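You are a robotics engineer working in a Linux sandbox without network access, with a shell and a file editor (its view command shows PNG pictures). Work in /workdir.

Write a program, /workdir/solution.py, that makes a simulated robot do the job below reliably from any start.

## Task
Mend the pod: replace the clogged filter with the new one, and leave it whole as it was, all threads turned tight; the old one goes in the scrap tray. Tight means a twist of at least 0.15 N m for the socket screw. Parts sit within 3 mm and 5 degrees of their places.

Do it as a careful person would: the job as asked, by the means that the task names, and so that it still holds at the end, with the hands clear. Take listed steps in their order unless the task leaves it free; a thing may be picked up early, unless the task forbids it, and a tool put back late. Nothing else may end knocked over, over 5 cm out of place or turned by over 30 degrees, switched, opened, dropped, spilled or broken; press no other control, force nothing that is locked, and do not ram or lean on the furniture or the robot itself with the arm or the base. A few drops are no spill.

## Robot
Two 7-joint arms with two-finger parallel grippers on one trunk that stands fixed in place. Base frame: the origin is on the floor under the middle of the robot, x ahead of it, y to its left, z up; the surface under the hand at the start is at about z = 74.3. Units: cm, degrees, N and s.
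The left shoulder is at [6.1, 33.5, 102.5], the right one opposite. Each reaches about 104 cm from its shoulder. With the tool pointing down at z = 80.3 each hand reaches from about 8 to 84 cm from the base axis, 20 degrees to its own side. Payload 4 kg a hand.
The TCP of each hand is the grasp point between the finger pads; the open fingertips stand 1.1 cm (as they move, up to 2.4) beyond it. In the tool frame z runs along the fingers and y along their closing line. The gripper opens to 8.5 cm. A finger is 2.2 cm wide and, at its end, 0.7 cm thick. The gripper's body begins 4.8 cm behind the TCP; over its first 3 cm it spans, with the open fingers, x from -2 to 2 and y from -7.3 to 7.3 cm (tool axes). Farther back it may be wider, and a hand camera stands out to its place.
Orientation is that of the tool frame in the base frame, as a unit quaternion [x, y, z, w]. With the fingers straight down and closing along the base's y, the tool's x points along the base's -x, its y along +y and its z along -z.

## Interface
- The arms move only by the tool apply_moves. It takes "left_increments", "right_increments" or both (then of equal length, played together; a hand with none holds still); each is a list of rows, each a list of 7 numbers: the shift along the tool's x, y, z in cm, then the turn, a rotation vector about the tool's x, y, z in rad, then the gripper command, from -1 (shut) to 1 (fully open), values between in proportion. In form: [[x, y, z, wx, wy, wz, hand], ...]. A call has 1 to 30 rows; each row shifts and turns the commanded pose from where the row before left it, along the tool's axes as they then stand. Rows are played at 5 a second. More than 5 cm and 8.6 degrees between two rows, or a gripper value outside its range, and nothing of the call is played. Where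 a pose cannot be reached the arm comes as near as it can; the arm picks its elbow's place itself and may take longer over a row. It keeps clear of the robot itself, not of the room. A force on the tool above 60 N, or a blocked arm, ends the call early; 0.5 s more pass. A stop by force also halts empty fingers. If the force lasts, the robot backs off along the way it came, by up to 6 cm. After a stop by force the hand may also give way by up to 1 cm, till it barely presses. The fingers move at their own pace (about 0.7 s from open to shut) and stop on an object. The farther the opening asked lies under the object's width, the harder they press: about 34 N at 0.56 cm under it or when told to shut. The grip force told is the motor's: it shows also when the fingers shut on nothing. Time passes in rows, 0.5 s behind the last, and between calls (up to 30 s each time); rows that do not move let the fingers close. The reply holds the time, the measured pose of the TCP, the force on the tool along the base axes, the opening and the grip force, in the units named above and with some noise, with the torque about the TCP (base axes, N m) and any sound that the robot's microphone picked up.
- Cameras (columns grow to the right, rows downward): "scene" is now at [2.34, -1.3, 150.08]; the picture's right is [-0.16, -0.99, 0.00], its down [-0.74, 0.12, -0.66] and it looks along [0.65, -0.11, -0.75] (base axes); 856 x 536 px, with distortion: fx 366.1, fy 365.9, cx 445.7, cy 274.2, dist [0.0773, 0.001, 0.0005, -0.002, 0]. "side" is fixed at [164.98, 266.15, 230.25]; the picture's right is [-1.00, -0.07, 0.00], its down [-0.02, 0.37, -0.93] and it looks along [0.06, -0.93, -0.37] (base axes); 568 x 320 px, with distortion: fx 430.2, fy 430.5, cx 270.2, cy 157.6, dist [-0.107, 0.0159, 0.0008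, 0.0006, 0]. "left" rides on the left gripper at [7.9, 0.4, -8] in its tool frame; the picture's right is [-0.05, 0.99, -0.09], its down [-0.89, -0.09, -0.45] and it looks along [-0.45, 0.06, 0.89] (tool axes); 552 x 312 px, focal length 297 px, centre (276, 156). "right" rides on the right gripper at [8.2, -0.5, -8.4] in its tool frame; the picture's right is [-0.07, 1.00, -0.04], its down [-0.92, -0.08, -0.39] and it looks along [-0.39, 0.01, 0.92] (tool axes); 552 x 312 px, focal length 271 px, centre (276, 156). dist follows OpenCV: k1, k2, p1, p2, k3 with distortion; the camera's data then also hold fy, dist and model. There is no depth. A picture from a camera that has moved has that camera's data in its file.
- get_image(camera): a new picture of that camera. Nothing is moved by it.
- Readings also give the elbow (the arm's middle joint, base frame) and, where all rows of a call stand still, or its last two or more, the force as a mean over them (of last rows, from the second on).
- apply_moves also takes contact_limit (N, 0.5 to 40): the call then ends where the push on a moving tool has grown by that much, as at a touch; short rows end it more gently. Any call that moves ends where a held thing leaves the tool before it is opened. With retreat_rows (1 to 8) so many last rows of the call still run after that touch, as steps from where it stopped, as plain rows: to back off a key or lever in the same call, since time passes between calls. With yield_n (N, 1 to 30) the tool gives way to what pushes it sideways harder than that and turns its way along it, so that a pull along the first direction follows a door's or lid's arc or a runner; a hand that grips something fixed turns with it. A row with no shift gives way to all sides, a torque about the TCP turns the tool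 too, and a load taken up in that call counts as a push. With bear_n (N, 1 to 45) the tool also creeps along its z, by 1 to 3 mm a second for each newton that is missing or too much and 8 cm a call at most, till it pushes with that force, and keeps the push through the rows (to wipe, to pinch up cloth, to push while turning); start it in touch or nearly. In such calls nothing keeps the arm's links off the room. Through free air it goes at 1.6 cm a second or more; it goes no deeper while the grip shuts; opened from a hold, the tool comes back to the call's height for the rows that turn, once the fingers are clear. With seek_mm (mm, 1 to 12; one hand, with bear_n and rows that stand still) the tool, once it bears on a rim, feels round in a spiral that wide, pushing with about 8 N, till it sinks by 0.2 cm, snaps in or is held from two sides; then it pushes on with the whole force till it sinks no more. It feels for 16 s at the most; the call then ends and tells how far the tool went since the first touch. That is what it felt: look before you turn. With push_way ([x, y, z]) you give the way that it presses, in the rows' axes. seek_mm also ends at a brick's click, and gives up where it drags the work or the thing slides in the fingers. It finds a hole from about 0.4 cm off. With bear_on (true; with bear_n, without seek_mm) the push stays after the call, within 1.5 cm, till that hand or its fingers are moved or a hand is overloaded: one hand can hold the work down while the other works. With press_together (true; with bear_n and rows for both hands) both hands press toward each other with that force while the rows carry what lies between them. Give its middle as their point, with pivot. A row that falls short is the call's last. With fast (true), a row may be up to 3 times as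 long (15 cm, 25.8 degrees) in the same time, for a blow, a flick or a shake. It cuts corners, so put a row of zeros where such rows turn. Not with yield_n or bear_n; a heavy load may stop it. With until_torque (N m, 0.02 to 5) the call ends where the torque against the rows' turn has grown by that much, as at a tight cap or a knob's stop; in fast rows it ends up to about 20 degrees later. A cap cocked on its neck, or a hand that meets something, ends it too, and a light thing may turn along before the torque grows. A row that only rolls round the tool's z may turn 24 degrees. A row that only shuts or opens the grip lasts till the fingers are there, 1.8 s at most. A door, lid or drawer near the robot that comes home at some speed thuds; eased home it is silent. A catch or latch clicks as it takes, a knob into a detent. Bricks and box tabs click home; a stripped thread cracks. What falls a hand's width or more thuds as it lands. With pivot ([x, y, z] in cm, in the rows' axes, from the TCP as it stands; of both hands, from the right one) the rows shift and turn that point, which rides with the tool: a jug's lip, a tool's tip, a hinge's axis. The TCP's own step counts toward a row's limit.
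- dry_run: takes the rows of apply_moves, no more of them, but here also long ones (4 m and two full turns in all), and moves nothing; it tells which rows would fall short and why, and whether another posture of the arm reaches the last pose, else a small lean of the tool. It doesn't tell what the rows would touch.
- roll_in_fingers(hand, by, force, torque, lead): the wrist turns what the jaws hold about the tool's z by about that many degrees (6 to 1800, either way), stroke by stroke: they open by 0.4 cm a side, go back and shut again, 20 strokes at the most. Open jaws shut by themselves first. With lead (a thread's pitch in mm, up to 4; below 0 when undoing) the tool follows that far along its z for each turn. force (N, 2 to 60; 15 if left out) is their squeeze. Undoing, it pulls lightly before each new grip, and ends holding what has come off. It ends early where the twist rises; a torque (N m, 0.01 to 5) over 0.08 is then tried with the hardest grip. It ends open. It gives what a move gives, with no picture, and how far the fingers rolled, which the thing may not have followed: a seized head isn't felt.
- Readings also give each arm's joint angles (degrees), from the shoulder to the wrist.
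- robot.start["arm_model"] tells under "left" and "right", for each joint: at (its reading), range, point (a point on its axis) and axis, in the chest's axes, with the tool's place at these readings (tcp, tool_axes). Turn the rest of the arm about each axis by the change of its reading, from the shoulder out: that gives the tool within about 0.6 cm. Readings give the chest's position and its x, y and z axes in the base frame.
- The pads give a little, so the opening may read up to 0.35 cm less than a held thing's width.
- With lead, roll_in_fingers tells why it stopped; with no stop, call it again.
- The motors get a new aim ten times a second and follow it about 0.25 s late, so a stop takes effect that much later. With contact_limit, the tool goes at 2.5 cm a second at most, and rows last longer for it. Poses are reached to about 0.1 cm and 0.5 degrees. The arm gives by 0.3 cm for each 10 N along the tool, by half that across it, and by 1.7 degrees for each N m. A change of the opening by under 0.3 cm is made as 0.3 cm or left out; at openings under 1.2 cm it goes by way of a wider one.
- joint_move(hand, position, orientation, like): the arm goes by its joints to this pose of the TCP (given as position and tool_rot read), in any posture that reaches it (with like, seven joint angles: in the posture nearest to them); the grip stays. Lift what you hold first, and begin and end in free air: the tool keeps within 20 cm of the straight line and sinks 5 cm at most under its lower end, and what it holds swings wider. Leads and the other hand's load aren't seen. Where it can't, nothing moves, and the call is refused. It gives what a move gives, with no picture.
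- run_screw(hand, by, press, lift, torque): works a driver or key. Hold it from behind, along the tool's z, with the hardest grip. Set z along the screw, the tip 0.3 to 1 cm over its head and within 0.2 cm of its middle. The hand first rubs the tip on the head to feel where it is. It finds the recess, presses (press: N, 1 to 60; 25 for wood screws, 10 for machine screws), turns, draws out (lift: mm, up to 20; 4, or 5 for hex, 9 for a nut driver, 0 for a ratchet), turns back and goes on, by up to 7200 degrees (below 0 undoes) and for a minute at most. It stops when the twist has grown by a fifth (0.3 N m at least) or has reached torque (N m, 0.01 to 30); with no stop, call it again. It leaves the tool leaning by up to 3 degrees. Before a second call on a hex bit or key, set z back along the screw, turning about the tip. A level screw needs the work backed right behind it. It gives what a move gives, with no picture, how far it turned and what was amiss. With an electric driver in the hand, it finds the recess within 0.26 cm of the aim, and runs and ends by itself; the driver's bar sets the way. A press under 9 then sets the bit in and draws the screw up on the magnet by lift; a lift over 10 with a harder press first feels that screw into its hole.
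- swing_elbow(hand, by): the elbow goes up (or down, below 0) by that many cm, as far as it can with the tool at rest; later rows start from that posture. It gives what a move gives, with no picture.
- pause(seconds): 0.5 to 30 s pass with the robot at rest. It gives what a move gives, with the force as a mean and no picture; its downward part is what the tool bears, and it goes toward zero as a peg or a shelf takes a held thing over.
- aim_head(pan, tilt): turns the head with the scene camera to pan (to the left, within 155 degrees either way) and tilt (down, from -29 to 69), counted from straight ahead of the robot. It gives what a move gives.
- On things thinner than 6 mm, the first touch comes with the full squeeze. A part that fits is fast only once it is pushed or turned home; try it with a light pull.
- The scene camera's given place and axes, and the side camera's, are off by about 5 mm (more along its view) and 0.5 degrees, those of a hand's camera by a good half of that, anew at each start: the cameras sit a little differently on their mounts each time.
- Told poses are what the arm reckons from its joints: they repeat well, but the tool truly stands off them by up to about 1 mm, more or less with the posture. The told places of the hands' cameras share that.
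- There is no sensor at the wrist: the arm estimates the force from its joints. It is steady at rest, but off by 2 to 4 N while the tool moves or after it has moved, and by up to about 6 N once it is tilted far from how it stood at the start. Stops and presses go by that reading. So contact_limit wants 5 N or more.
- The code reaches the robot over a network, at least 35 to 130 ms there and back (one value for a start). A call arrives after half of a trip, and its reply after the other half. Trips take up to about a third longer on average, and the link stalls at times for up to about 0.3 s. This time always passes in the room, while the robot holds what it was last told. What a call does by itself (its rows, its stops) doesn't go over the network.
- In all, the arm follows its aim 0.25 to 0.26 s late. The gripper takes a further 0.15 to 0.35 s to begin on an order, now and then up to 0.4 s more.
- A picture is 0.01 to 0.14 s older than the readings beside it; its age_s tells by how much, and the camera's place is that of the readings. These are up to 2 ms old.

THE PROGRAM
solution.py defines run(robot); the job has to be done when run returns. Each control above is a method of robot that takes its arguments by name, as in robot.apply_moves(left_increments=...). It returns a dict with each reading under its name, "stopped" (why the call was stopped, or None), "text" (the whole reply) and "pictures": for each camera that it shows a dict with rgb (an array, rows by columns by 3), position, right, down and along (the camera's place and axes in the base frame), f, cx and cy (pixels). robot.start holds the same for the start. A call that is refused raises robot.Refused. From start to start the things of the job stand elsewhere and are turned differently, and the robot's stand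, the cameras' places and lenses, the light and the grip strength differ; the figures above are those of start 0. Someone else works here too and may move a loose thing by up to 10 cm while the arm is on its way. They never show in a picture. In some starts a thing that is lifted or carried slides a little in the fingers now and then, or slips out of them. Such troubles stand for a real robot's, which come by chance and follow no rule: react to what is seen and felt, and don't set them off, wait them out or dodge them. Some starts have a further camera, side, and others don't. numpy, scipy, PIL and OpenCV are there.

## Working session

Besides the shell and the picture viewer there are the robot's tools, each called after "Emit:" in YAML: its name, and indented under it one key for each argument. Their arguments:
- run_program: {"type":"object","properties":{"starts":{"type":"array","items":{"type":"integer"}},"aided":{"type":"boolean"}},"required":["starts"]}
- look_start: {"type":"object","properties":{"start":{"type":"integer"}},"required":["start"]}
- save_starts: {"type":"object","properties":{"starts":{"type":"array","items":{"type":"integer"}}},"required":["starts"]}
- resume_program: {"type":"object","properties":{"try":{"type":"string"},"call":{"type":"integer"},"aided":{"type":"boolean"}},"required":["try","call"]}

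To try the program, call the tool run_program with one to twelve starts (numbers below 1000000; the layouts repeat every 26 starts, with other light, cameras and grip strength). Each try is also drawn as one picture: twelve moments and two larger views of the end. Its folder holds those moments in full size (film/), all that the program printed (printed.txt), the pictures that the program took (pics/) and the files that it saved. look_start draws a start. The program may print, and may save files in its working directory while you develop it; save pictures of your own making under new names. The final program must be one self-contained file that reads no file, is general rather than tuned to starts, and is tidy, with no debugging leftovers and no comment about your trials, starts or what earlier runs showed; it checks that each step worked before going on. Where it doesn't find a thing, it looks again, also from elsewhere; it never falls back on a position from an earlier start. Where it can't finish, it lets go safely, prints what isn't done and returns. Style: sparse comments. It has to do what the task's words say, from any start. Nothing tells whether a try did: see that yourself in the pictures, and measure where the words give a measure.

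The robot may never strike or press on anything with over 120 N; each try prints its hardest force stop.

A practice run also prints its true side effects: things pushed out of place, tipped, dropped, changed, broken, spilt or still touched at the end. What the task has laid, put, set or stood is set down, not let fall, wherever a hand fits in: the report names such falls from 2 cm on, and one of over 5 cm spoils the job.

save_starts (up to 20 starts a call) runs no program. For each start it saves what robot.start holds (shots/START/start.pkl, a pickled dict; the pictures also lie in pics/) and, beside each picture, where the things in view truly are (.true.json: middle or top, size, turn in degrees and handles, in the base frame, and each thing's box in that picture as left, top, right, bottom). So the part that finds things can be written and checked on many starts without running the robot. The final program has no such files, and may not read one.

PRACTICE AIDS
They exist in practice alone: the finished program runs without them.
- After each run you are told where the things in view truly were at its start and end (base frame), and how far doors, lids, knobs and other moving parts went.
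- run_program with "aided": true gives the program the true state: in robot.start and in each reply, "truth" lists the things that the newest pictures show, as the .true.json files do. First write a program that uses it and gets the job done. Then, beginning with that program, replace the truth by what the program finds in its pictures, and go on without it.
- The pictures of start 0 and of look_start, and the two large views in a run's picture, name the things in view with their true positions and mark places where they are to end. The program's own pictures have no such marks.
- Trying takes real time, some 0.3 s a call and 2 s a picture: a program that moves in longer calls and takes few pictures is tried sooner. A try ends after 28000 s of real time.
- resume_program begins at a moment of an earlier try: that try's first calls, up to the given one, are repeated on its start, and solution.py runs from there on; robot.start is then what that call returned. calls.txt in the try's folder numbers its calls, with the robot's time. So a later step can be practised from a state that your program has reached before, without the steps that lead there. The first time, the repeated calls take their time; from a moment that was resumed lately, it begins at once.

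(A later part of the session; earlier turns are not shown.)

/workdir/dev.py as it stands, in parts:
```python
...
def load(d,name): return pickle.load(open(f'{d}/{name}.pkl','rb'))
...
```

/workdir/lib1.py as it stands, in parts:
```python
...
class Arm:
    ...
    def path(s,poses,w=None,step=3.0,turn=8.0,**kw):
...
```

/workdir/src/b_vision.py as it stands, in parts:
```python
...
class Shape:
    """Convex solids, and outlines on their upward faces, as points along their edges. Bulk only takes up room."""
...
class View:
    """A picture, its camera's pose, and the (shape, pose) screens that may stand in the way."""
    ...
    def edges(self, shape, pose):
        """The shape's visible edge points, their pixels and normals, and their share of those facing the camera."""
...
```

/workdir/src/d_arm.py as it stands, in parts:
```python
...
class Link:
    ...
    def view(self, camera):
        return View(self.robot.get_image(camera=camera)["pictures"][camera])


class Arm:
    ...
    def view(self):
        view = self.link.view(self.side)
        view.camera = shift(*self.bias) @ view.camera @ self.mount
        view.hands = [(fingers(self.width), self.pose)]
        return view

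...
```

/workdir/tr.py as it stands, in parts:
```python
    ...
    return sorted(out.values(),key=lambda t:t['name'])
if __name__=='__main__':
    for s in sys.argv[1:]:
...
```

```bash
cd /workdir && cat src/e_bench.py src/f_handling.py
```

```text
from d_arm import *
# ---------------------------------------------------------------- what stands where

SURE = 0.42  # the edge match from which a thing counts as seen


class Bench:
    """The table and the things on it, as far as the pictures have shown them."""

    def __init__(self):
        self.table = 74.3  # the nominal height, until the pod has been measured
        self.pod = Thing("pod", CLOSED_POD, is_green)
        self.rack = Thing("rack", RACK, is_grey_green)
        self.leaflet = Thing("leaflet", None, is_white)
        self.tray = Thing("scrap tray", None, is_red)
        self.key = Thing("hex key", KEY, is_yellow, KEY_GRIPS + KEY_END_GRIPS, [X * 86])
        self.key.rests[0] = shift(z=RACK_FLOOR)
        self.plate = Thing("suction plate", PLATE, is_green, PLATE_GRIPS)
        self.valve = Thing("touch valve", VALVE, is_yellow, VALVE_GRIPS, [Y * 90, Y * 124], True)
        self.old = Thing("clogged filter", FILTER, is_brown, FILTER_GRIPS, [Y * 90, Y * 180], True)
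        self.new = Thing("new filter", FILTER, is_white, FILTER_GRIPS, [Y * 90, Y * 180], True)
        self.things = [self.pod, self.rack, self.leaflet, self.tray, self.key, self.plate, self.valve, self.old, self.new]
        self.overview = self.bare = None

    def obstacles(self, but=None):
        return [(thing.shape, thing.pose) for thing in self.things if thing.pose is not None and thing is not but]

    def room(self, shape, pose, but=None):
        return min(gap(shape, pose, self.obstacles(but)), carry(pose, shape.corners)[:, 2].min() - self.table)

    def clearing(self, thing, pose):
        """How far the thing has to rise from this pose to be free of all others."""
        return next((z for z in np.arange(0.4, 8, 0.2) if self.room(thing.shape, shift(z=z) @ pose, thing) > 0.3), 8)

    def tinted(self, view, thing):
        view.screens = view.hands + self.obstacles(but=thing)
        return thing.tint(*view.hues(self.table).transpose(2, 0, 1)).astype(np.uint8)

    def settle(self, view, tinted, thing, pose, reach):
        """Fits a thing that rests on a level face. Returns how surely it is there, and its pose."""
        pose = fit([view], thing.shape, pose, (1, 1, 0, 0, 0, 0 if thing.spins(pose) else 8), reach=reach)
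        core = carry(pose, thing.shape.core)
        core = core[view.sees(core)]
        coloured = len(core) and sample(tinted, view.project(core)).mean() > 0.3
        return view.match(thing.shape, pose) * coloured, pose

    def follow(self, view, thing):
        """Looks for the thing close to where it should be and updates its pose. Returns whether it is there."""
        tinted = self.tinted(view, thing)
        if thing is self.key and tilt_of(thing.pose) < 10:
            pose = fit([view], KEY, thing.pose, (0.01, 0.01, 0, 1, 1, 8), reach=12)
            score = view.match(KEY, pose)
        else:
            slid = view.slide(thing.shape, thing.pose, grid(1.5, 1.5 / view.scale(thing.pose)), 1)[1]
            score, pose = best_of(self.settle(view, tinted, thing, guess, 5) for guess in (thing.pose, slid))
        note("follow", thing.name, score, step_of(inv(thing.pose) @ pose), show=(view, thing, pose))  #DEV
        if score > SURE:
            thing.pose = pose
        return score > SURE

    def blobs(self, view, tinted, level):
        """The patches of tinted pixels that no known thing accounts for, each as its pixels."""
        pixels = 2 * np.argwhere(tinted[::2, ::2])[:, ::-1]
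        spots = view.on_level(pixels, level)
        keep = within_work(spots)
        keep[keep] = view.sees(spots[keep])
        pixels = pixels[keep]
        mask = np.zeros_like(tinted[::2, ::2])
        mask[pixels[:, 1] // 2, pixels[:, 0] // 2] = 1
        labels = cv2.connectedComponents(cv2.medianBlur(mask, 3))[1][pixels[:, 1] // 2, pixels[:, 0] // 2]
        return sorted((pixels[labels == label] for label in np.unique(labels) if label), key=len, reverse=True)[:8]

    def spot(self, view, thing):
        """Looks for the thing anywhere in the picture and sets its pose. Returns whether it is there."""
        tinted, shape, found = self.tinted(view, thing), thing.shape, [(0, None)]
        if thing is self.tray:
            return any(self.outline_tray(view, blob) for blob in self.blobs(view, tinted, self.table + 1.5))
        for rest in thing.rests:
            level = self.table + carry(rest, shape.middle)[2]
            for blob in self.blobs(view, tinted, level):
                centre = view.on_level(blob.mean(0), level)[0]
                size = shape.size * view.scale(shift(*centre))
                if not 0.02 < 4 * len(blob) / size ** 2 < 1:
                    continue
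                yaws = [0] if thing.spins(rest) else range(-90, 90 if tilt_of(rest) < 1 else 270, 10)
                poses = [upright(centre, yaw) @ shift(*-carry(rest, shape.middle)) @ rest for yaw in yaws]
                offsets = grid(1 + shape.size / 8, shape.size / 40)
                guesses = sorted((view.slide(shape, pose, offsets, size / 80) for pose in poses), key=lambda g: -g[0])
                found += [self.settle(view, tinted, thing, pose, 2 + size / 30) for _, pose in guesses[:3]]
        score, pose = best_of(found)
        note("spot", thing.name, sorted({round(f[0], 2) for f in found})[-3:], show=(view, thing, pose))  #DEV
        if score > SURE:
            was = np.eye(4) if thing.last_seen is None else thing.last_seen
            thing.pose = max(pose, pose @ turn(Z * 180), key=lambda twin: twin[:3, 0] @ was[:3, 0])
        return score > SURE

    def outline_tray(self, view, blob):
        hull = cv2.convexHull(blob.astype(np.int32))[:, 0]
        foot, rim = (view.on_level(hull, self.table + z)[:, :2].astype(np.float32) for z in (0.2, 3))
        area, outline = cv2.intersectConvexConvex(cv2.convexHull(foot), cv2.convexHull(rim))
        if area < 90:
            return False
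        centre, sides, yaw = cv2.minAreaRect(outline)
        note("tray", centre, sides, yaw, area / np.prod(sides))  #DEV
        if min(sides) < 9 or max(sides) > 16 or area < 0.85 * np.prod(sides):
            return False
        x, y = np.array(sides) / 2
        walls = [wall * [side, side, 1] for side in (-1, 1)
                 for wall in (block(0.15, y, 0, 3.1) + (x - 0.15) * X, block(x, 0.15, 0, 3.1) + (y - 0.15) * Y)]
        self.tray.shape, self.tray.pose = Shape([block(x, y, 0, TRAY_FLOOR)] + walls), upright((*centre, self.table), yaw)
        return True

    def survey(self, view):
        """Notes from a wide view where the table is bare and where the leaflet's board leans."""
        self.overview = view
        blobs = self.blobs(view, self.tinted(view, self.leaflet), self.table + 0.1)
        self.bare = cv2.medianBlur(is_table(*view.hues(self.table).transpose(2, 0, 1)).astype(np.uint8), 5)
        feet = []
        for blob in blobs:
            outline = cv2.convexHull(view.on_level(blob, self.table)[:, :2].astype(np.float32))
            corners = cv2.approxPolyDP(outline, 1.0, True)[:, 0]
            if cv2.contourArea(outline) > 150:
                feet += [(a, b) for a, b in zip(corners, np.roll(corners, -1, 0))
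                         if a[1] - b[1] > max(25, 1.5 * abs(a[0] - b[0])) and min(a[0], b[0]) > self.pod.pose[0, 3]]
        if feet:
            a, b = min(feet, key=lambda foot: norm(np.mean(foot, 0) - self.pod.pose[:2, 3]))
            half = norm(a - b) / 2
            self.leaflet.shape = Shape([np.array([(x, y, z) for x, z in ((0, 0), (19, 0), (17, 28)) for y in (-half, half)])])
            self.leaflet.pose = upright((*(a + b) / 2, self.table), np.degrees(np.arctan2(b[0] - a[0], a[1] - b[1])))

    def free_places(self, thing, rest, near, count=8):
        """Poses on the bare table, near a point, with room for the thing and the fingers."""
        places = []
        spots = grid(60, 3) + (60, 0, self.table)
        for spot in sorted(spots[within_work(spots)], key=lambda spot: norm(spot - near) + 0.3 * spot[0]):
            pose = upright(spot, yaw_of(self.pod.pose)) @ rest
            corners = carry(pose, thing.shape.points[::5]) * (1, 1, 0) + self.table * Z
            around = self.overview.project(corners[:, None] + circle(5, 0, sides=8))
            if sample(self.bare, around).all() and gap(thing.shape, pose, self.obstacles(but=thing)) > 4.5:
                places.append(pose)
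                if len(places) == count:
                    break
        return places


def best_of(scored):
    return max(scored, key=lambda pair: pair[0])
from e_bench import *
# ---------------------------------------------------------------- finding, taking and putting down

HOVER = 5.5


class Handler:
    """Works with one arm at a time while the other one rests."""

    def __init__(self, robot):
        self.link, self.bench = Link(robot), Bench()
        self.arms = [Arm(self.link, side) for side in ("left", "right")]
        self.arm, self.head_bias = None, np.zeros(3)

    def room(self, pose):
        arm = self.arm
        room = self.bench.room(gripper(max(arm.width, arm.opening)), pose, arm.held)
        return min(room, self.bench.room(arm.held.shape, pose @ arm.hold, arm.held)) if arm.held else room

    def travel(self, goal):
        """Goes to the pose in a line that is drawn in to the arm's reach and rises over what is in the way."""
        arm = self.arm
        ends = []
        for pose in (arm.aim, goal):
            lean, bearing, twist = arm.attitude(pose)
            ends.append(np.r_[place_of(pose), lean, bearing + twist])
        change = ends[1] - ends[0]
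        poses, lifts = [], []
        for state in np.linspace(*ends, int(max(norm(change[:3]) / 3, norm(change[3:]) / 8)) + 2):
            pose, lift = nudge(state[:6]) @ downward(state[6]), 0
            while lift < 30 and self.room(shift(z=lift) @ pose) < 1.2:
                lift += 1
            poses.append(pose)
            lifts.append(lift)
        for i, pose in enumerate(poses):
            pose = shift(z=max(lift - 2 * max(0, abs(i - k) - 1) for k, lift in enumerate(lifts))) @ pose
            wrist = arm.wrist(pose)
            poses[i] = shift(*wrist * (1, 1, 0) * min(0, arm.reach / norm(wrist) - 1)) @ pose
        arm.move(poses + [goal], stride=4.5)

    def use(self, arm):
        """Makes this the working arm (or none). On its first use its camera and its readings are tied to the pod."""
        if arm is self.arm:
            return
        if self.arm:
            self.arm.opening = WIDE
            self.travel(self.arm.home)
        self.arm = arm
        if arm and not arm.calibrated:
            self.sight_pod(first=not any(other.calibrated for other in self.arms))

    def sight_pod(self, first):
        arm, bench, pod = self.arm, self.bench, self.bench.pod
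        top = carry(pod.pose, 7.5 * Z)
        if first:
            views = [self.look(top, 28), self.look(top, 19, (-50, -30)), self.look(top, 19, (50, 30))]
        else:
            views = [self.look(top, 28)]
        arm.calibrate(views)
        for view in views:
            view.screens = view.hands + bench.obstacles(but=pod)
        offsets = np.concatenate([grid(3, 0.2) + z * Z for z in (-1, 0, 1)]) if first else grid(0.6, 0.1)
        pose = views[0].slide(pod.shape, pod.pose, offsets, 2)[1]
        pose = fit(views[:1], pod.shape, pose, (1, 1, 1, 0, 0, 3) if first else (0.2, 0.2, 0.05, 0, 0, 0.3), reach=8)
        pose = fit(views, pod.shape, pose, (1, 1, 1, 0, 0, 3)) if first else pose
        note("pod", step_of(pose), [view.match(pod.shape, pose) for view in views], show=(views[-1], pod, pose))  #DEV
        if min(view.match(pod.shape, pose) for view in views) < SURE:
            raise Stuck("the pod does not show where it was seen")
        error = place_of(pose) - place_of(pod.pose)
        if first:
            pod.pose, bench.table = pose, pose[2, 3]
        else:
            arm.bias, arm.aim = -error, shift(*-error) @ arm.aim

    def viewpoints(self, arm, point, distance, twists=(0,)):
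        """Tool poses from which the arm's camera sees the point, with their strain, the easiest first."""
        bearing = np.degrees(np.arctan2(*(point - arm.shoulder)[1::-1]))
        poses = [upright(point, bearing) @ turn(Y * -lean) @ downward(twist) @ shift(*-carry(arm.camera, (0, -2.5, distance)))
                 for lean in range(0, 66, 5) for twist in twists]
        return sorted(((arm.strain(pose), pose) for pose in poses), key=lambda option: option[0])

    def nearest_arm(self, point):
        return min(self.arms, key=lambda arm: self.viewpoints(arm, point, 28)[0][0] + 0.5 * (arm is not self.arm))

    def look(self, point, distance, twists=(0, -30, 30)):
        if not self.arm.held:
            self.arm.opening = WIDE
        for farther in (0, 2, 4, 8):
            for strain, pose in self.viewpoints(self.arm, point, distance + farther, twists):
                if strain < np.inf and self.room(pose) > 1.2:
                    self.travel(pose)
                    return self.arm.view()
        raise Mishap("there is no place to look from")

    def overview(self, pan):
        self.use(None)
        self.link.call("aim_head", pan=float(pan), tilt=50)
        view, pod = self.link.view("scene"), self.bench.pod
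        if pod.pose is not None:
            view.screens = self.bench.obstacles(but=pod)
            seen = fit([view], pod.shape, view.slide(pod.shape, pod.pose, grid(3.5, 0.2))[1], (1, 1, 0, 0, 0, 0), reach=2)
            view.camera = pod.pose @ inv(seen) @ view.camera
        return view

    def search(self, thing):
        """Finds a thing: around where it was, then with the head, then from above all over the table."""
        bench = self.bench

        def seen_from_above(point):
            try:
                self.use(self.nearest_arm(point))
                return bench.spot(self.look(point, 34), thing)
            except Mishap:
                return False

        near = carry(bench.pod.pose, 7 * X) if thing.last_seen is None else np.r_[thing.last_seen[:2, 3], bench.table]
        points = sorted((np.array([x, y, bench.table]) for x in (54, 68, 82) for y in range(-50, 70, 28)),
                        key=lambda point: norm(point - near))
        if not (seen_from_above(near) or bench.spot(self.overview(near[1] * 0.7), thing)
                or any(seen_from_above(point) for point in points)):
            raise Stuck(f"the {thing.name} is nowhere to be seen")

    def expect(self, thing, slack):
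        """Checks with the hand's camera that the thing is where it should be, and finds it anew if not."""
        view, was = self.arm.view(), thing.pose
        if not self.bench.follow(view, thing):
            thing.lose()
            self.bench.spot(view, thing)
        if thing.pose is None or norm(carry(thing.pose - was, thing.shape.core), axis=1).max() > slack:
            raise Mishap(f"the {thing.name} is not where it should be")

    def strain(self, arm, pose):
        return (arm.strain(pose) + arm.strain(shift(z=HOVER) @ pose)) / 2

    def fits(self, thing, pose, opening):
        return all(self.bench.room(gripper(width), shift(z=z) @ pose, thing) > margin
                   for width, z, margin in ((opening - 1.6, 0, 0.08), (opening + 0.4, 0, 0.15), (opening, 2, 0.5),
                                            (opening, HOVER, 0.5)))

    def plan(self, thing, goals):
        """The easiest arm, grip and goal for taking the thing to one of the goals, if there are any."""
        options = []
        for arm, grip in product(self.arms, thing.grips):
            cost = self.strain(arm, thing.pose @ grip.pose) + 0.6 * (arm is not self.arm)
            if cost < np.inf and self.fits(thing, thing.pose @ grip.pose, grip.opening):
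                options += [(cost + self.strain(arm, goal @ grip.pose) + 0.5 * k / len(goals), arm, grip, goal)
                            for k, goal in enumerate(goals)]
        for cost, arm, grip, goal in sorted(options, key=lambda option: option[0])[:1500]:
            if cost < np.inf and self.fits(thing, goal @ grip.pose, grip.opening):
                note("plan", thing.name, arm.side, cost, *[np.r_[norm(a[0]), a[2]] for a in (arm.attitude(thing.pose @ grip.pose), arm.attitude(goal @ grip.pose))], place_of(goal))  #DEV
                return arm, grip
        return None

    def gauge(self, pose, tilts, reach):
        """Where the camera sees the held thing in the tool's frame; it can only slide and swing between the pads."""
        arm, view = self.arm, self.arm.view()
        shape, pads = arm.held.shape, arm.pose @ shift(z=tips(arm.width) - 1.2)
        view.screens = view.hands + self.bench.obstacles(but=arm.held)
        guesses = [arm.pose @ pose]
        offsets = grid(reach, 0.1)[:, [0, 2, 1]] @ pads[:3, :3].T
        slid = (view.slide(shape, pads @ turn(Y * tilt) @ inv(pads) @ guesses[0], offsets, 1) for tilt in tilts)
        guesses += [guess for _, guess in sorted(slid, key=lambda g: -g[0])[:4]]
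        fitted = [fit([view], shape, guess, (0.3, 0.02, 0.3, 0, 5, 0), pads, 4) for guess in guesses]
        score, seen = best_of((view.match(shape, seen) + 0.03 * (k == 0), seen) for k, seen in enumerate(fitted))
        note("gauge", [view.match(shape, seen) for seen in fitted], step_of(inv(pads) @ seen @ inv(guesses[0]) @ pads), show=(view, arm.held, seen))  #DEV
        return inv(arm.pose) @ seen

    def check_hold(self):
        """Corrects the hold if the thing has slid since it was taken. Returns whether it has."""
        arm = self.arm
        seen = self.gauge(arm.seen_hold, range(-24, 25, 6), 1.0)
        slid = norm(carry(seen - arm.seen_hold, arm.held.shape.core), axis=1).max() > 0.1
        if slid:
            note("SLID")  #DEV
            arm.hold, arm.seen_hold = seen @ inv(arm.seen_hold) @ arm.hold, seen
        note("hold", truth=(arm.held, arm.pose @ arm.hold))  #DEV
        return slid

    def take(self, thing, arm, grip):
        self.use(arm)
        arm.opening = grip.opening
        self.travel(shift(z=HOVER) @ thing.pose @ grip.pose)
        self.expect(thing, 1.5)
        arm.move([shift(z=HOVER - 1) @ thing.pose @ grip.pose])
        arm.creep(thing.pose @ grip.pose)
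        self.expect(thing, 0.5)
        arm.move([thing.pose @ grip.pose])
        arm.set_fingers(grip.squeeze)
        if abs(arm.width - grip.width) > 0.35 or arm.read("gripper_force") < 8:
            arm.set_fingers(grip.opening)
            raise Mishap(f"the fingers did not close on the {thing.name}")
        arm.held, arm.grip = thing, grip
        arm.hold = nudge(step_of(inv(arm.pose) @ thing.pose @ grip.pose) * (1, 0, 1, 0, 1, 0)) @ inv(grip.pose)
        arm.seen_hold = self.gauge(arm.hold, (), 0)
        arm.creep(shift(z=self.bench.clearing(thing, thing.pose) + 0.8) @ arm.aim, force=16)

    def put(self, goals):
        """Sets the held thing down at the easiest of the goals, lets go and checks that it has stayed there."""
        arm, thing = self.arm, self.arm.held
        for _ in range(3):
            costs = [self.strain(arm, goal @ inv(arm.hold)) + 0.5 * k / len(goals) for k, goal in enumerate(goals)]
            goal = next((goals[k] for k in np.argsort(costs)
                         if costs[k] < np.inf and self.fits(thing, goals[k] @ inv(arm.hold), arm.grip.opening)), None)
            if goal is None:
                raise Mishap(f"the {thing.name} cannot be put there as it is held")
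            height = self.bench.clearing(thing, goal)
            self.travel(shift(z=height + 1.2) @ goal @ inv(arm.hold))
            if not self.check_hold():
                break
        arm.lower(goal @ inv(arm.hold), height)
        note("put", thing.name, place_of(thing.pose) - place_of(goal))  #DEV
        arm.held, thing.pose = None, goal
        arm.play([shift(z=0.2) @ arm.aim])
        arm.set_fingers(arm.grip.opening)
        arm.move([shift(z=HOVER) @ arm.aim], stride=1.5)
        self.expect(thing, 0.4)

    def turned(self, thing, places):
        """The places, each in the turns about the vertical that make no difference to the thing."""
        return [turn_about(place_of(place), Z * yaw) @ place for place in places
                for yaw in (range(0, 360, 30) if thing.is_round else [0])]

    def stopovers(self, thing, near):
        """Lists of places to leave the thing for a while, the upright ones first."""
        if thing is self.bench.key:
            return [[thing.home]]
        return [self.turned(thing, self.bench.free_places(thing, rest, near)) for rest in thing.rests[:2]]

    def recover(self):
        """Backs away upward after a mishap, and sets down what is still held."""
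        arm = self.arm
        if arm is None:
            return
        with suppress(Mishap):
            arm.creep(shift(z=2) @ arm.aim)
        for places in self.stopovers(arm.held, place_of(arm.pose)) if arm.held else ():
            with suppress(Mishap):
                if arm.held:
                    self.put(places)
        if arm.held:
            self.let_go()

    def let_go(self):
        """Lowers the held thing, however it is held, until it touches down, and opens the fingers."""
        arm, thing = self.arm, self.arm.held
        with suppress(Mishap):
            for place in self.bench.free_places(thing, thing.rests[-1], place_of(arm.pose), 1):
                lowest = carry(thing.pose, thing.shape.corners)[:, 2].min()
                self.travel(shift(*(place - thing.pose)[:2, 3], self.bench.table + 3 - lowest) @ arm.aim)
        with suppress(Mishap):
            arm.creep(shift(z=self.bench.table - arm.aim[2, 3]) @ arm.aim)
        if arm.held:
            arm.held = None
            thing.lose()
        arm.set_fingers(arm.grip.opening)
        arm.play([shift(z=HOVER) @ arm.aim], stride=1.5)

    def persist(self, step, *arguments, tries=6):
        for _ in range(tries):
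            try:
                return step(*arguments)
            except Mishap as mishap:
                print(f"Trying again: {mishap}.")
                last = mishap
                self.recover()
        raise Stuck(last)

    def bring(self, thing, places):
        """Takes the thing to one of the places; where one grip won't do, by way of a place on the table."""
        for _ in range(4):
            if thing.pose is None:
                self.search(thing)
            goals = self.turned(thing, places())
            middle = np.array([52, np.clip(thing.pose[1, 3], -8, 8), self.bench.table])
            near = middle if tilt_of(thing.pose) < 10 else (middle + place_of(thing.pose)) / 2
            stages = chain([goals], (stop for _ in [0] for stop in self.stopovers(thing, near)))
            stage, plan = next(((stage, plan) for stage in stages if (plan := self.plan(thing, stage))), (None, None))
            if plan is None:
                thing.lose()
                raise Mishap(f"no hand can take the {thing.name} where it is")
            self.take(thing, *plan)
            self.put(stage)
            if stage is goals:
                return
        raise Mishap(f"the {thing.name} cannot be brought to its place")
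```

```bash
cd /workdir && cat src/g_job.py src/z_dev.py build.py t_find.py dev.py
```

```text
from f_handling import *
# ---------------------------------------------------------------- the screws

PLAY = 4  # of the key in a socket, to either side
TIGHT = 0.55  # N m: well over the 0.15 asked for, so that the twist stands clear of the reading's noise


class Screw:
    """One of the two screws in the plate, and how the key in the working hand drives it."""

    def __init__(self, handler, side):
        self.handler, self.side = handler, side
        self.top = self.hex = None
        self.undone, self.tight = 0.0, True

    def inspect(self):
        """Measures the place of the head and the turn of its socket from close by."""
        bench = self.handler.bench
        seat = bench.plate.pose @ shift(0, self.side * SCREW_Y, SCREW_TOP)
        view = self.handler.look(place_of(seat), 11.5)
        view.screens = view.hands + [(CLOSED_POD, bench.pod.pose)]
        fitted = [fit([view], SCREW, seat @ upright(rise * Z, yaw), (0.1, 0.1, 0.1, 0, 0, 20), reach=3)
                  for rise in (0, THREAD / 2, THREAD) for yaw in (0, 20, 40)]
        score, pose = best_of((view.match(SCREW, pose), pose) for pose in fitted)
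        note("screw", score, step_of(inv(seat) @ pose), show=(view, Thing("socket screw", SCREW, None), pose))  #DEV
        if score < SURE:
            raise Mishap("a screw does not show in its hole")
        self.top, self.hex = place_of(pose), yaw_of(pose)

    def sweep(self, arm, hold):
        """Cost and ends of the widest range of the key's yaw, a multiple of 60, in which the arm can work here."""
        poses = [upright(self.top + 0.6 * Z, yaw) @ inv(hold) for yaw in range(0, 360, 10)]
        strains = [arm.strain(pose) for pose in poses] * 2
        return min((max(strains[k:k + span // 10 + 1]) + 600 / span, 10 * k, 10 * k + span)
                   for span in (240, 180, 120, 60) for k in range(36))

    def key_at(self, depth, yaw, offset=0.0):
        return upright(self.top + offset - depth * Z, yaw) @ inv(self.handler.arm.hold)

    def arc(self, depth, start, end, step=8.3):
        return [self.key_at(depth, yaw) for yaw in np.linspace(start, end, int(abs(end - start) / step) + 2)[1:]]

    @property
    def tip(self):
        return place_of(self.handler.bench.key.pose)

    def approach(self, way):
        """Brings the key over the screw after feeling the plate beside it. Returns the first yaw and the stroke's ends."""
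        handler, arm, plate = self.handler, self.handler.arm, self.handler.bench.plate.pose
        beside = -1.6 * plate[:3, 0]
        for _ in range(3):
            cost, *ends = self.sweep(arm, arm.hold)
            if cost == np.inf:
                raise Mishap("the key cannot be turned as it is held")
            start, end = ends[::way]
            yaw = start + way * (way * (self.hex - start) % 60)
            if abs(end - yaw) < 20:
                yaw -= way * 60
            handler.travel(self.key_at(-2, yaw, beside))
            if not handler.check_hold():
                break
        head = self.top[2] - plate[2, 3] - FLANGE
        for push in (0.35, 0.7, 1.05):
            arm.play([self.key_at(head + push, yaw, beside)], stride=0.5)
            error = self.tip[2] - plate[2, 3] - FLANGE
            if error + push > 0.2:
                note("flange", error, start, end, yaw)  #DEV
                arm.hold = arm.hold @ shift(z=-error)
                arm.move([self.key_at(-0.6, yaw, beside), self.key_at(-0.5, yaw)], stride=0.6)
                return yaw, start, end
        raise Mishap("the key does not meet the plate")

    def seat(self, yaw):
        """Pecks at the head, twisting a little, until the key has dropped into the socket."""
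        arm, first = self.handler.arm, None
        for k, offset in enumerate(sunflower(36)):
            twist = 8 if k % 4 < 3 else 32
            peck = [self.key_at(depth, yaw, offset) for depth in (-0.25, SOCKET + 0.1)]
            wiggle = [self.key_at(SOCKET - 0.1, yaw + side * twist, offset) for side in (1, -1, 0)] + peck[1:]
            for poses in (peck, wiggle):
                arm.play(poses, stride=0.45)
                first = self.tip if first is None else first
                if self.tip[2] < self.top[2] - 0.6 * SOCKET:
                    note("seat", k, poses is wiggle, first - self.top, self.tip - self.top)  #DEV
                    self.top[:2] += (self.tip - first)[:2]
                    return
            arm.play(peck[:1])
        raise Mishap("the key does not go into the socket")

    def draw_out(self, yaw):
        """Lifts the key off the screw. Returns whether it had stayed in the socket, whose height it then notes."""
        rise = self.tip[2] + SOCKET - self.top[2]
        self.top[2] += rise * (rise < 0.3)
        note("stroke", rise, self.rise, self.handler.arm.read("contact_force"), self.handler.arm.read("ft_torque"))  #DEV
        self.handler.arm.play([self.key_at(SOCKET, yaw), self.key_at(-0.45, yaw)], stride=0.5)
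        return rise < 0.3

    def swing_back(self, end, start):
        self.handler.arm.move(self.arc(-0.45, end, start, 15), swing=16, stride=8, fast=True)

    @property
    def rise(self):
        return self.top[2] - self.handler.bench.plate.pose[2, 3] - SCREW_TOP

    def undo(self):
        """Turns the screw out of its thread; it stays in its hole in the plate."""
        arm = self.handler.arm
        yaw, start, end = self.approach(1)
        self.tight = False
        for _ in range(60):
            self.seat(yaw)
            whole = arm.play(self.arc(SOCKET + 0.1, yaw, end + PLAY))
            if self.draw_out(end) and whole:
                self.undone += end - yaw
            if self.free:
                arm.move([self.key_at(-2, end)])
                return
            self.swing_back(end, start)
            yaw = start
        raise Mishap("a screw does not come out")

    @property
    def free(self):
        turns = self.undone / 360 - THREAD / LEAD
        return turns > 0.3 and self.rise > THREAD - 0.15 or turns > 2

    def tighten(self):
        """Turns the screw in until it holds against the key, and checks that its head is down."""
        arm = self.handler.arm
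        yaw, start, end = self.approach(-1)
        for _ in range(int(9 * 360 / (start - end))):
            self.seat(yaw)
            idle = arm.read("ft_torque")[2]
            for _ in range(12):
                twist = arm.read("ft_torque")[2] - idle
                whole = arm.play(self.arc(SOCKET + 0.2, yaw, end - PLAY), until_torque=max(0.3, TIGHT - twist))
                yaw = end + wrap(yaw_of(self.handler.bench.key.pose) - end - 120) + 120
                loaded = arm.read("ft_torque")[2]
                note("twist", whole, yaw - end, loaded, idle)  #DEV
                if loaded - idle > TIGHT - 0.1:
                    arm.play([self.key_at(SOCKET + 0.1, yaw + PLAY + 1)])
                    self.tight = loaded - arm.read("ft_torque")[2] > TIGHT - 0.15
                    note("eased", arm.read("ft_torque")[2])  #DEV
                if self.tight or whole:
                    break
            yaw = yaw + PLAY + 1 if self.tight else end
            self.tight &= self.draw_out(yaw)
            if self.tight:
                arm.move([self.key_at(-2, yaw)])
                break
            self.swing_back(end, start)
            yaw = start
        if not self.tight or self.rise > 0.2:
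            self.undone = 0
            self.undo()
            raise Mishap("a screw did not run down tight")


# ---------------------------------------------------------------- the job

class Job:
    def __init__(self, robot):
        self.handler = Handler(robot)
        self.bench = self.handler.bench
        self.screws = [Screw(self.handler, side) for side in (1, -1)]

    def on_pod(self, z):
        return self.bench.pod.pose @ shift(z=z)

    def find_things(self):
        handler, bench = self.handler, self.bench
        for arm in handler.arms:
            arm.unfold()
        if not any(bench.spot(handler.overview(pan), bench.pod) for pan in (8, -20, 35)):
            raise Stuck("the pod is nowhere to be seen")
        handler.use(handler.nearest_arm(place_of(bench.pod.pose)))
        view = handler.overview(0.7 * bench.pod.pose[1, 3])
        bench.pod.shape = BODY
        for thing, z in ((bench.old, FILTER_SEAT), (bench.valve, VALVE_SEAT), (bench.plate, PLATE_SEAT)):
            thing.pose = self.on_pod(z)
        missing = [thing for thing in (bench.key, bench.rack, bench.tray, bench.new) if not bench.spot(view, thing)]
        bench.survey(view)
        for thing in missing:
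            handler.search(thing)

    def find_key_home(self):
        handler, rack, key = self.handler, self.bench.rack, self.bench.key
        for thing in (rack, key):
            if thing.pose is None:
                handler.search(thing)
        handler.use(handler.nearest_arm(place_of(rack.pose)))
        for distance, slack in ((26, 3), (19, 0.5)):
            handler.look(carry(rack.pose, 5 * Z), distance)
            handler.expect(rack, slack)
            key.home = min((rack.pose @ shift(0, y, RACK_FLOOR) for y in RACK_HOLES),
                           key=lambda hole: norm(place_of(hole - key.pose)))
            key.pose = upright(place_of(key.home), yaw_of(key.pose))
        handler.expect(key, 1)
        key.home = upright(place_of(key.home), yaw_of(key.pose))

    def take_key(self, screws):
        handler, key = self.handler, self.bench.key
        if key.pose is None or tilt_of(key.pose) > 10:
            handler.bring(key, lambda: [key.home])
        for screw in screws[::-1]:
            handler.use(handler.nearest_arm(place_of(key.pose)))
            screw.inspect()
        cost, arm, grip = min(((handler.strain(arm, key.pose @ grip.pose)
                                + sum(screw.sweep(arm, inv(grip.pose))[0] for screw in screws), arm, grip)
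                               for arm, grip in product(handler.arms, KEY_GRIPS)), key=lambda option: option[0])
        if cost == np.inf:
            raise Stuck("no arm reaches both the key and the screws")
        note("key plan", cost, arm.attitude(key.pose @ grip.pose))  #DEV
        handler.take(key, arm, grip)

    def drive(self, screws, action):
        key = self.bench.key
        if screws:
            self.take_key(screws)
            for screw in screws:
                action(screw)
            self.handler.put([key.home])
        elif key.pose is None or tilt_of(key.pose) > 10:
            self.handler.bring(key, lambda: [key.home])

    def undo_screws(self):
        self.drive([screw for screw in self.screws if not screw.free], Screw.undo)

    def tighten_screws(self):
        self.drive([screw for screw in self.screws if not screw.tight], Screw.tighten)

    def set_aside(self, thing):
        self.handler.bring(thing, lambda: self.bench.free_places(thing, np.eye(4), place_of(self.bench.pod.pose)))

    def scrap(self):
        handler, tray = self.handler, self.bench.tray
        tray.lose()
        handler.search(tray)
        handler.bring(self.bench.old, lambda: [tray.pose @ shift(z=TRAY_FLOOR)])

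    def fit_in(self, thing, z):
        self.handler.bring(thing, lambda: [self.on_pod(z)])

    def steps(self):
        bench = self.bench
        return [("find the parts", self.find_things),
                ("find the key's place", self.find_key_home),
                ("undo the screws", self.undo_screws),
                ("take off the suction plate", self.set_aside, bench.plate),
                ("take off the touch valve", self.set_aside, bench.valve),
                ("put the clogged filter in the scrap tray", self.scrap),
                ("fit the new filter", self.fit_in, bench.new, FILTER_SEAT),
                ("fit the touch valve", self.fit_in, bench.valve, VALVE_SEAT),
                ("fit the suction plate", self.fit_in, bench.plate, PLATE_SEAT),
                ("tighten the screws and put the key back", self.tighten_screws)]


def run(robot):
    robot = dev_start(robot)  #DEV
    job = Job(robot)
    steps = job.steps()
    try:
        while steps:
            note("STEP", steps[0][0], job=job)  #DEV
            job.handler.persist(*steps[0][1:])
            del steps[0]
        print("The pod is mended.")
    except (Stuck, robot.Refused) as reason:
        print(f"Stopped: {reason}. Not done: {'; '.join(step[0] for step in steps)}.")
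        with suppress(Stuck, robot.Refused):
            job.handler.recover()
    with suppress(Mishap, robot.Refused):
        job.handler.use(None)
    dev_end(job)  #DEV
import pickle, sys, time, builtins
np.set_printoptions(suppress=True, precision=2, linewidth=200)
D = dict(robot=None, log=None, t=0, n=0, truth=[], shot=0)
def fmt(a):
    if isinstance(a, (float, np.floating)): return f"{a:.2f}"
    if isinstance(a, (list, tuple)): return "[" + " ".join(map(fmt, a)) + "]"
    if isinstance(a, np.ndarray): return fmt(a.tolist())
    return str(a)
class Spy:
    def __init__(s, r): s.r = r; s.start = r.start; s.Refused = r.Refused
    def __getattr__(s, k):
        if k.startswith('__'): raise AttributeError(k)
        def f(**kw):
            out = getattr(s.r, k)(**kw); D['n'] += 1; D['t'] = out.get('t', D['t'])
            if k == 'get_image': D['truth'] = out.get('truth') or []
            return out
        return f
    def __getstate__(s): return {}
def dev_start(robot):
    D['log'] = open('log.txt', 'w', buffering=1); D['trace'] = open('trace.txt', 'w', buffering=1); D['t0'] = time.process_time()
    return Spy(robot)
def dev_end(job): print('t', D['t'], 'calls', D['n'], 'cpu', round(time.process_time() - D['t0']))
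def print(*a):
    builtins.print(*a)
    if D['log']: builtins.print('PRINT', D['n'], *a, file=D['log'])
MID = {'hex key': 5.7, 'suction plate': 1.65, 'touch valve': 1.4, 'clogged filter': 1.5, 'new filter': 1.5, 'socket screw': -1.05, 'scrap tray': 1.5, 'pod': 7.85}
def versus(thing, pose):
    if pose is None or thing.name not in MID: return ''
    c = carry(pose, MID[thing.name] * Z); name = 'suction plate' if thing.name == 'pod' else thing.name
    T = [t for t in D['truth'] if t['name'].endswith(name) and 'centre' in t]
    if not T: return f' at {fmt(c)} tilt {tilt_of(pose):.1f}'
    t = min(T, key=lambda t: norm(c - t['centre']))
    return f" ERR {fmt(c - t['centre'])} yaw {yaw_of(pose):.1f}/{t['yaw'] + 90} tilt {tilt_of(pose):.1f}/{t['tilt']}"
def note(*a, show=None, truth=None, job=None):
    s = ' '.join(map(fmt, a))
    if show:
        view, thing, pose = show; s += versus(thing, pose)
        if D['log']:
            D['shot'] += 1; s += f" #{D['shot']}"; v = copy(view); v.image = None; v.grains = {}
            v.rgb = cv2.imencode('.png', view.rgb)[1]
            plain = lambda L: [(sh.__dict__, p) for sh, p in L]
            v.screens, v.hands = plain(view.screens), plain(view.hands)
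            pickle.dump(dict(view=v.__dict__, name=thing.name, shape=thing.shape.__dict__, pose=pose, was=thing.pose, truth=D['truth'], text=s), open(f"s{D['shot']:03}.pkl", 'wb'))
    if truth: s += versus(*truth)
    builtins.print(D['n'], D['t'], s, file=D['log'] or sys.stdout)
def trace(arm, options):
    r = arm.link.reply
    ex = [x for x in r['text'].split('\n') if not x.startswith(('t:', 'left_', 'right_', 'chest', 'head', 'left joints', 'right joints'))]
    builtins.print(D['n'], D['t'], sys._getframe(2).f_code.co_name, sys._getframe(3).f_code.co_name, arm.side[0], fmt(place_of(arm.pose)), 'd', fmt(place_of(arm.pose) - place_of(arm.aim)), fmt(turn_of(arm.pose @ inv(arm.aim))), 'F', arm.read('contact_force'), arm.read('ft_torque')[2], 'w', arm.read('gripper_width'), arm.read('gripper_force'), [round(q) for q in arm.read('joint angles')], ex or '', file=D['trace'])
    if ex: note('reply', sys._getframe(2).f_code.co_name, [x[:150] for x in ex])
import glob,re,sys
final='final' in sys.argv
out=''
for f in sorted(glob.glob('/workdir/src/[a-h]_*.py')):
    s=re.sub(r'^from [a-h]_\w+ import \*\n','',open(f).read(),flags=re.M)
    out+=('\n\n' if out else '')+s
if final: out=''.join(l for l in out.splitlines(True) if '#DEV' not in l)
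else:
    out+='\n\n'+open('/workdir/src/z_dev.py').read()
    for a in sys.argv[1:]: out+='\n'+open(a).read()
open('/workdir/solution.py','w').write(out)
print(len(out.splitlines()),'lines')
import dev
from dev import RUNS,load,tru,podpose,calib,toolpose,draw,sheet,time
import solution as S
from solution import *
out=[]; S.note=lambda *a,**k: out.append(fmt(a[2]) if a[0] in('spot','follow') else fmt(a[1:]))
def hv(s,n,cal=True):
    Dd=load(RUNS[s],n); P=Dd['pic']; side=min(('left','right'),key=lambda k:norm(np.array(Dd['last'][k+'_position'])-P['position']))
    v=View(P); v.hands=[(fingers(8.5),toolpose(Dd['last'],side))]
    if cal: v.camera=v.camera@calib(s,side)
    return v
ims=[]
for s,d in RUNS.items():
    t0=time.time(); b=Bench(); v=View(load(d,'scene')['pic']); P=podpose(s); out.clear()
    b.spot(v,b.pod); out.append(fmt(step_of(inv(P)@b.pod.pose)[[0,1,5]])); b.pod.pose=P; b.table=P[2,3]
    seen = fit([v], CLOSED_POD, v.slide(CLOSED_POD, P, grid(3.5, 0.2))[1], (1, 1, 0, 0, 0, 0), reach=2); v.camera=P@inv(seen)@v.camera
    TT={b.key:tru(s,'tee handle hex key')['centre'],b.rack:carry(P,[-.5,26,0]),b.tray:tru(s,'scrap tray')['centre'],b.new:tru(s,'new filter')['centre']}
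    for t,c in TT.items():
        out.append('|'+t.name[:4]); ok=b.spot(v,t)
        if t is b.tray: out.pop(); out.append(fmt(np.sort(np.ptp(t.shape.corners,axis=0)[:2])-np.sort(tru(s,'scrap tray')['size'][:2])))
        out.append(fmt((place_of(t.pose)-c)[:2]) if ok else 'MISS')
    b.survey(v); L=tru(s,'vacuum pod leaflet'); LP=upright([*L['centre'][:2],b.table],L['yaw']+90)@shift(-L['size'][1]/2)
    out.append('|leaf '+(fmt(step_of(inv(LP)@b.leaflet.pose)[[0,1,5]]) if b.leaflet.pose is not None else 'none %.0f'%LP[0,3]))
    builtins.print(s,*out,round(time.time()-t0,1)); out.clear()
    b.plate.pose=b.free_places(b.plate,np.eye(4),place_of(P))[0]; b.valve.pose=b.free_places(b.valve,np.eye(4),place_of(P))[0]
    v.screens=[]; ims.append(draw(v,b.obstacles(),1.1,(410,300),str(s))); b.plate.pose=b.valve.pose=None
    for t,n in((b.rack,'rack0'),(b.key,'rack0'),(b.tray,'tray0'),(b.new,'fil0')):
        w=hv(s,n); out.append('|'+t.name[:4])
        if t.pose is not None and t is not b.key: b.follow(w,t); out.append(fmt((place_of(t.pose)-TT[t])[:2]))
        ok=b.spot(w,t)
        if t is b.tray: out.pop(); b.follow(w,t)
        out.append(fmt((place_of(t.pose)-TT[t])[:2]) if ok else 'MISS')
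    builtins.print('    ',*out,round(time.time()-t0,1))
sheet(ims,4)
import sys,pickle,glob,re,json,time; sys.path.insert(0,'/workdir/src')
from old_vision import *
from tr import truth
np.set_printoptions(suppress=True,precision=2,linewidth=170)
RUNS={int(re.search(r'start(\d+)',d).group(1)):d for d in sorted(glob.glob('/workdir/runs/01[56]_*'))}
def load(d,name): return pickle.load(open(f'{d}/{name}.pkl','rb'))
import functools
@functools.cache
def alltruth(s): return truth(s)+[t for n in('pod0','rack0','fil0','tray0') if s in RUNS for t in load(RUNS[s],n)['truth']]
def tru(s,name,k=0): return [t for t in alltruth(s) if t['name']==name and 'centre' in t][k]
def tablez(s): return tru(s,'scrap tray')['foot_top_z'][0]
def draw(view,items,sc=2,crop=None,label=''):
    im=cv2.resize(np.ascontiguousarray(view.rgb[...,::-1]),None,fx=sc,fy=sc,interpolation=cv2.INTER_CUBIC)
    allp=[]
    for shape,pose in items:
        _,px,n,_=view.edges(shape,pose); allp.append(px)
        for p,q in zip(px,n):
            c=((p+.5)*sc-.5); t=q[::-1]*[1,-1]*1.0
            cv2.line(im,tuple(np.round((c-t)*16).astype(int).tolist()),tuple(np.round((c+t)*16).astype(int).tolist()),(255,0,255),1,cv2.LINE_AA,4)
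    if crop:
        a=np.concatenate(allp); c=((a.min(0)+a.max(0))/2*sc) if len(a) else view.size*sc/2
        im=cv2.getRectSubPix(im,crop,(round(c[0]),round(c[1])))
    cv2.putText(im,label,(4,14),0,0.5,(0,255,255),1)
    return im
def sheet(ims,cols,name='a'):
    h=max(i.shape[0] for i in ims); w=max(i.shape[1] for i in ims)
    W=np.zeros((h*((len(ims)+cols-1)//cols),w*cols,3),np.uint8)
    for k,i in enumerate(ims): W[k//cols*h:k//cols*h+i.shape[0],k%cols*w:k%cols*w+i.shape[1]]=i
    cv2.imwrite(f'/workdir/pics/{name}.png',W)
def toolpose(last,side):
    M=shift(*last[side+'_position']); M[:3,:3]=Rotation.from_quat(last[side+'_tool_rot']).as_matrix(); return M
def fingers(width):
    tip=np.interp(width,[3,5.2,7,8.5],[2.42,2.1,1.65,1.1])+0.2
    one=np.array([(x*hx,width/2+y,z) for x in(-1,1) for hx,y,z in((1.3,-0.1,tip),(1.3,1.2,tip),(1.3,-0.1,-2),(2.1,4,-2),(2.1,4,-6),(2.1,-0.1,-6))])
    return Shape([one,one*[1,-1,1]],spacing=9)
def hview(d,name,corr=np.eye(4),side=None):
    D=load(d,name); P=D['pic']
    side=side or min(('left','right'),key=lambda s:norm(np.array(D['last'][s+'_position'])-P['position']))
    T=toolpose(D['last'],side)
    v=View(P,corr,[(fingers(D['last'][side+'_gripper_width']),T)]); v.tool=T; v.side=side; v.truth=D['truth']; v.last=D['last']
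    return v
def dimfit(make,dims,free,groups,iters=6,reach=(4,3,2,2,1.5,1.5,1.5,1.5)):
    """groups: dicts with views, pose, freedom, camfree; joint least squares over dims and per-group states"""
    from scipy.spatial import cKDTree
    for g in groups: g.setdefault('state',np.zeros(12))
    for it in range(iters):
        S=make(**dims); dP=[]
        for k in free:
            d=dict(dims); d[k]+=1e-4; S2=make(**d)
            j=cKDTree(S2.points).query(S.points)[1]; q=(S2.points[j]-S.points)*1e4; q[norm(q,axis=1)>5]=0; dP.append(q)
        tree=cKDTree(S.points); H=np.eye(len(free))*30; b=np.zeros(len(free)); keep=[]; R=reach[min(it,len(reach)-1)]; rs=[]
        for g in groups:
            sc=np.r_[g['freedom'],g['camfree']].astype(float); fr=np.flatnonzero(sc); st=g['state']; A=[];B=[];r=[];w=[]
            for v in g['views']:
                m=v.camera; v.camera=m@nudge(st[6:]); pts,px,n,_=v.edges(S,g['pose']@nudge(st[:6])); v.camera=m
                if not len(pts): continue
                off,cl=v.nearest_edges(px,n,R); idx=tree.query(pts)[1]
                f=lambda s,P: (v.project(carry(g['pose']@nudge(s[:6]),P),v.camera@nudge(s[6:]))*n).sum(1)
                f0=f(st,pts)
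                A.append(np.stack([(f(st,pts+q[idx]*1e-4)-f0)*1e4 for q in dP],1)); B.append(np.stack([(f(st+np.eye(12)[i]*sc[i]*1e-3,pts)-f0)*1e3 for i in fr],1))
                r.append(-off); w.append(cl/(1+(off/(0.5*R))**2)**2)
            A,B,r,w=map(np.concatenate,(A,B,r,w)); rs.append(np.sqrt((w*r*r).sum()/w.sum()))
            BB=np.linalg.inv((B.T*w)@B+np.eye(len(fr))); AB=(A.T*w)@B; gb=B.T@(w*r)+st[fr]/sc[fr]
            H+=(A.T*w)@A-AB@BB@AB.T; b+=A.T@(w*r)-AB@BB@gb; keep.append((g,BB,AB,gb,fr,sc))
        dd=-np.linalg.solve(H,b)
        for k,x in zip(free,dd): dims[k]+=x
        for g,BB,AB,gb,fr,sc in keep: g['state'][fr]+=-BB@(gb+AB.T@dd)*sc[fr]
    print('rms',np.round(np.mean(rs),3),{k:round(float(dims[k]),3) for k in free})
    return dims
def mkpads():
    side=[(k*x,z) for k in(-1,1) for x,z in((1.093,-2.662),(1.093,0.652),(0.964,0.953),(0.663,1.082))]
    return Shape([np.array([(x,k*y,z) for x,z in side for y in ys]) for ys in((4.287,4.439),(4.439,4.957)) for k in(-1,1)],spacing=0.2)
PADS=mkpads()
@functools.cache
def calib(s,side='left'):
    W=[hview(RUNS[s],n) for n in ['pod0','pod1','pod2','rack0','rack1','fil0','fil1','tray0']]; W=[w for w in W if w.side==side]
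    for w in W: w.screens=[]; w.camera=inv(w.tool)@w.camera
    return fit(W,PADS,np.eye(4),[0]*6,[.3,.3,.5,.3,.3,.3],(16,12,8,6,4,3,2,1.5,1.5))[1]
POD0=Shape([block(4.15,12.95,0,1.95),block(2.585,7.61,1.95,7.0),block(2.555,4.76,7,9.45),drum(1.29,7,7.8,0,6.32),drum(1.29,7,7.8,0,-6.32)],[circle(.7,7.8,0,y,12) for y in(6.32,-6.32)])
@functools.cache
def podpose(s):
    t=tru(s,'suction plate'); P=upright([*t['centre'][:2],tablez(s)],t['yaw']+90)
    return fit([hview(RUNS[s],f'pod{i}',calib(s)) for i in range(5)],POD0,P,[1,1,1,0,0,3])[0]
def six(D): return np.r_[place_of(D),turn_of(D)]
```

View /workdir/start0/pics/000_scene.png

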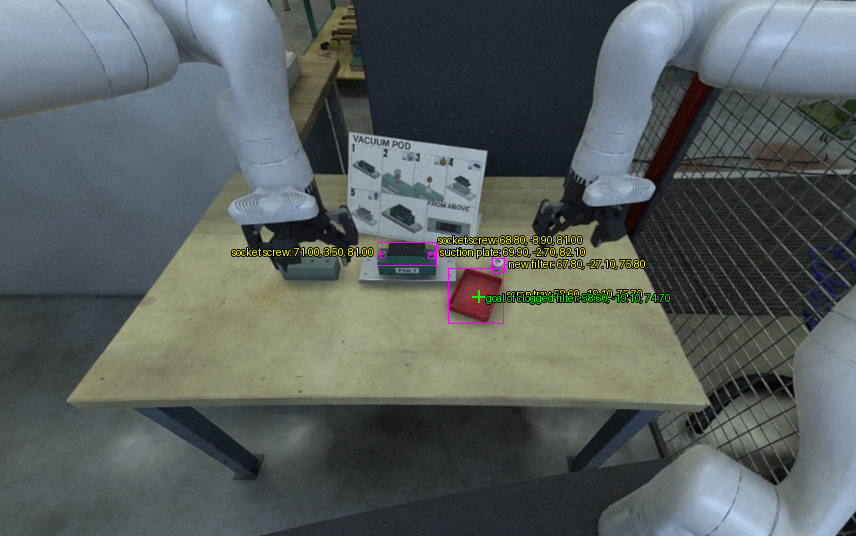

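```bash
cd /workdir && cat > sv.py <<'EOF'
"""sv.py RUNGLOB n1 n2 ... [s=scale] [c=cols] [crop=WxH] : overlay saved fits"""
import sys,glob,pickle,re
sys.path.insert(0,'/workdir/src')
from b_vision import *
def mk(d):
    s=Shape.__new__(Shape); s.__dict__.update(d); return s
def loadshot(f):
    D=pickle.load(open(f,'rb')); v=View.__new__(View); v.__dict__.update(D['view'])
    v.rgb=cv2.imdecode(v.rgb,1); v.image=cv2.GaussianBlur(v.rgb.astype(np.float32),(0,0),0.7)
    v.screens=[(mk(s),p) for s,p in v.screens]; v.hands=[(mk(s),p) for s,p in v.hands]
    D['view']=v; D['shape']=mk(D['shape']); return D
def draw(view,items,sc=2,crop=None,label=''):
    im=cv2.resize(np.ascontiguousarray(view.rgb[...,::-1]),None,fx=sc,fy=sc,interpolation=cv2.INTER_CUBIC); allp=[]
    for (shape,pose),col in zip(items,[(255,0,255)]*99):
        if pose is None: continue
        _,px,n,_=view.edges(shape,pose); allp.append(px)
        for p,q in zip(px,n):
            c=((p+.5)*sc-.5); t=q[::-1]*[1,-1]*1.0
            cv2.line(im,tuple(np.round((c-t)*16).astype(int).tolist()),tuple(np.round((c+t)*16).astype(int).tolist()),col,1,cv2.LINE_AA,4)
    if crop:
        a=np.concatenate(allp) if allp else []; c=((a.min(0)+a.max(0))/2*sc) if len(a) else view.size*sc/2
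        im=cv2.getRectSubPix(im,crop,(round(c[0]),round(c[1])))
    cv2.putText(im,label,(4,14),0,0.45,(0,255,255),1)
    return im
def sheet(ims,cols,name='a'):
    h=max(i.shape[0] for i in ims); w=max(i.shape[1] for i in ims)
    W=np.zeros((h*((len(ims)+cols-1)//cols),w*cols,3),np.uint8)
    for k,i in enumerate(ims): W[k//cols*h:k//cols*h+i.shape[0],k%cols*w:k%cols*w+i.shape[1]]=i
    cv2.imwrite(f'/workdir/pics/{name}.png',W)
def rundir(tag):
    r,s=tag.split(':'); return glob.glob(f'/workdir/runs/{int(r):03}_*start{s}')[0] if glob.glob(f'/workdir/runs/{int(r):03}_*start{s}') else glob.glob(f'/workdir/runs/{int(r):03}_*start{s}_*')[0]
if __name__=='__main__':
    o=dict(s='1',c='3',crop=''); ims=[]
    for a in sys.argv[1:]:
        if '=' in a: k,v=a.split('='); o[k]=v
    crop=tuple(map(int,o['crop'].split('x'))) if o['crop'] else None
    for a in sys.argv[1:]:
        if ':' in a: d=rundir(a); tag=a
        elif '=' not in a:
            lo,_,hi=a.partition('-')
            for n in range(int(lo),int(hi or lo)+1):
                D=loadshot(f'{d}/s{n:03}.pkl'); ims.append(draw(D['view'],[(D['shape'],D['pose'])],float(o['s']),crop,f'{tag}#{n} '+D['text'][:34]))
    sheet(ims,min(int(o['c']),len(ims)))
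EOF
python3 build.py; ls runs | tail -3
```

```text
1387 lines
016_start5
016_start7
016_start9
```

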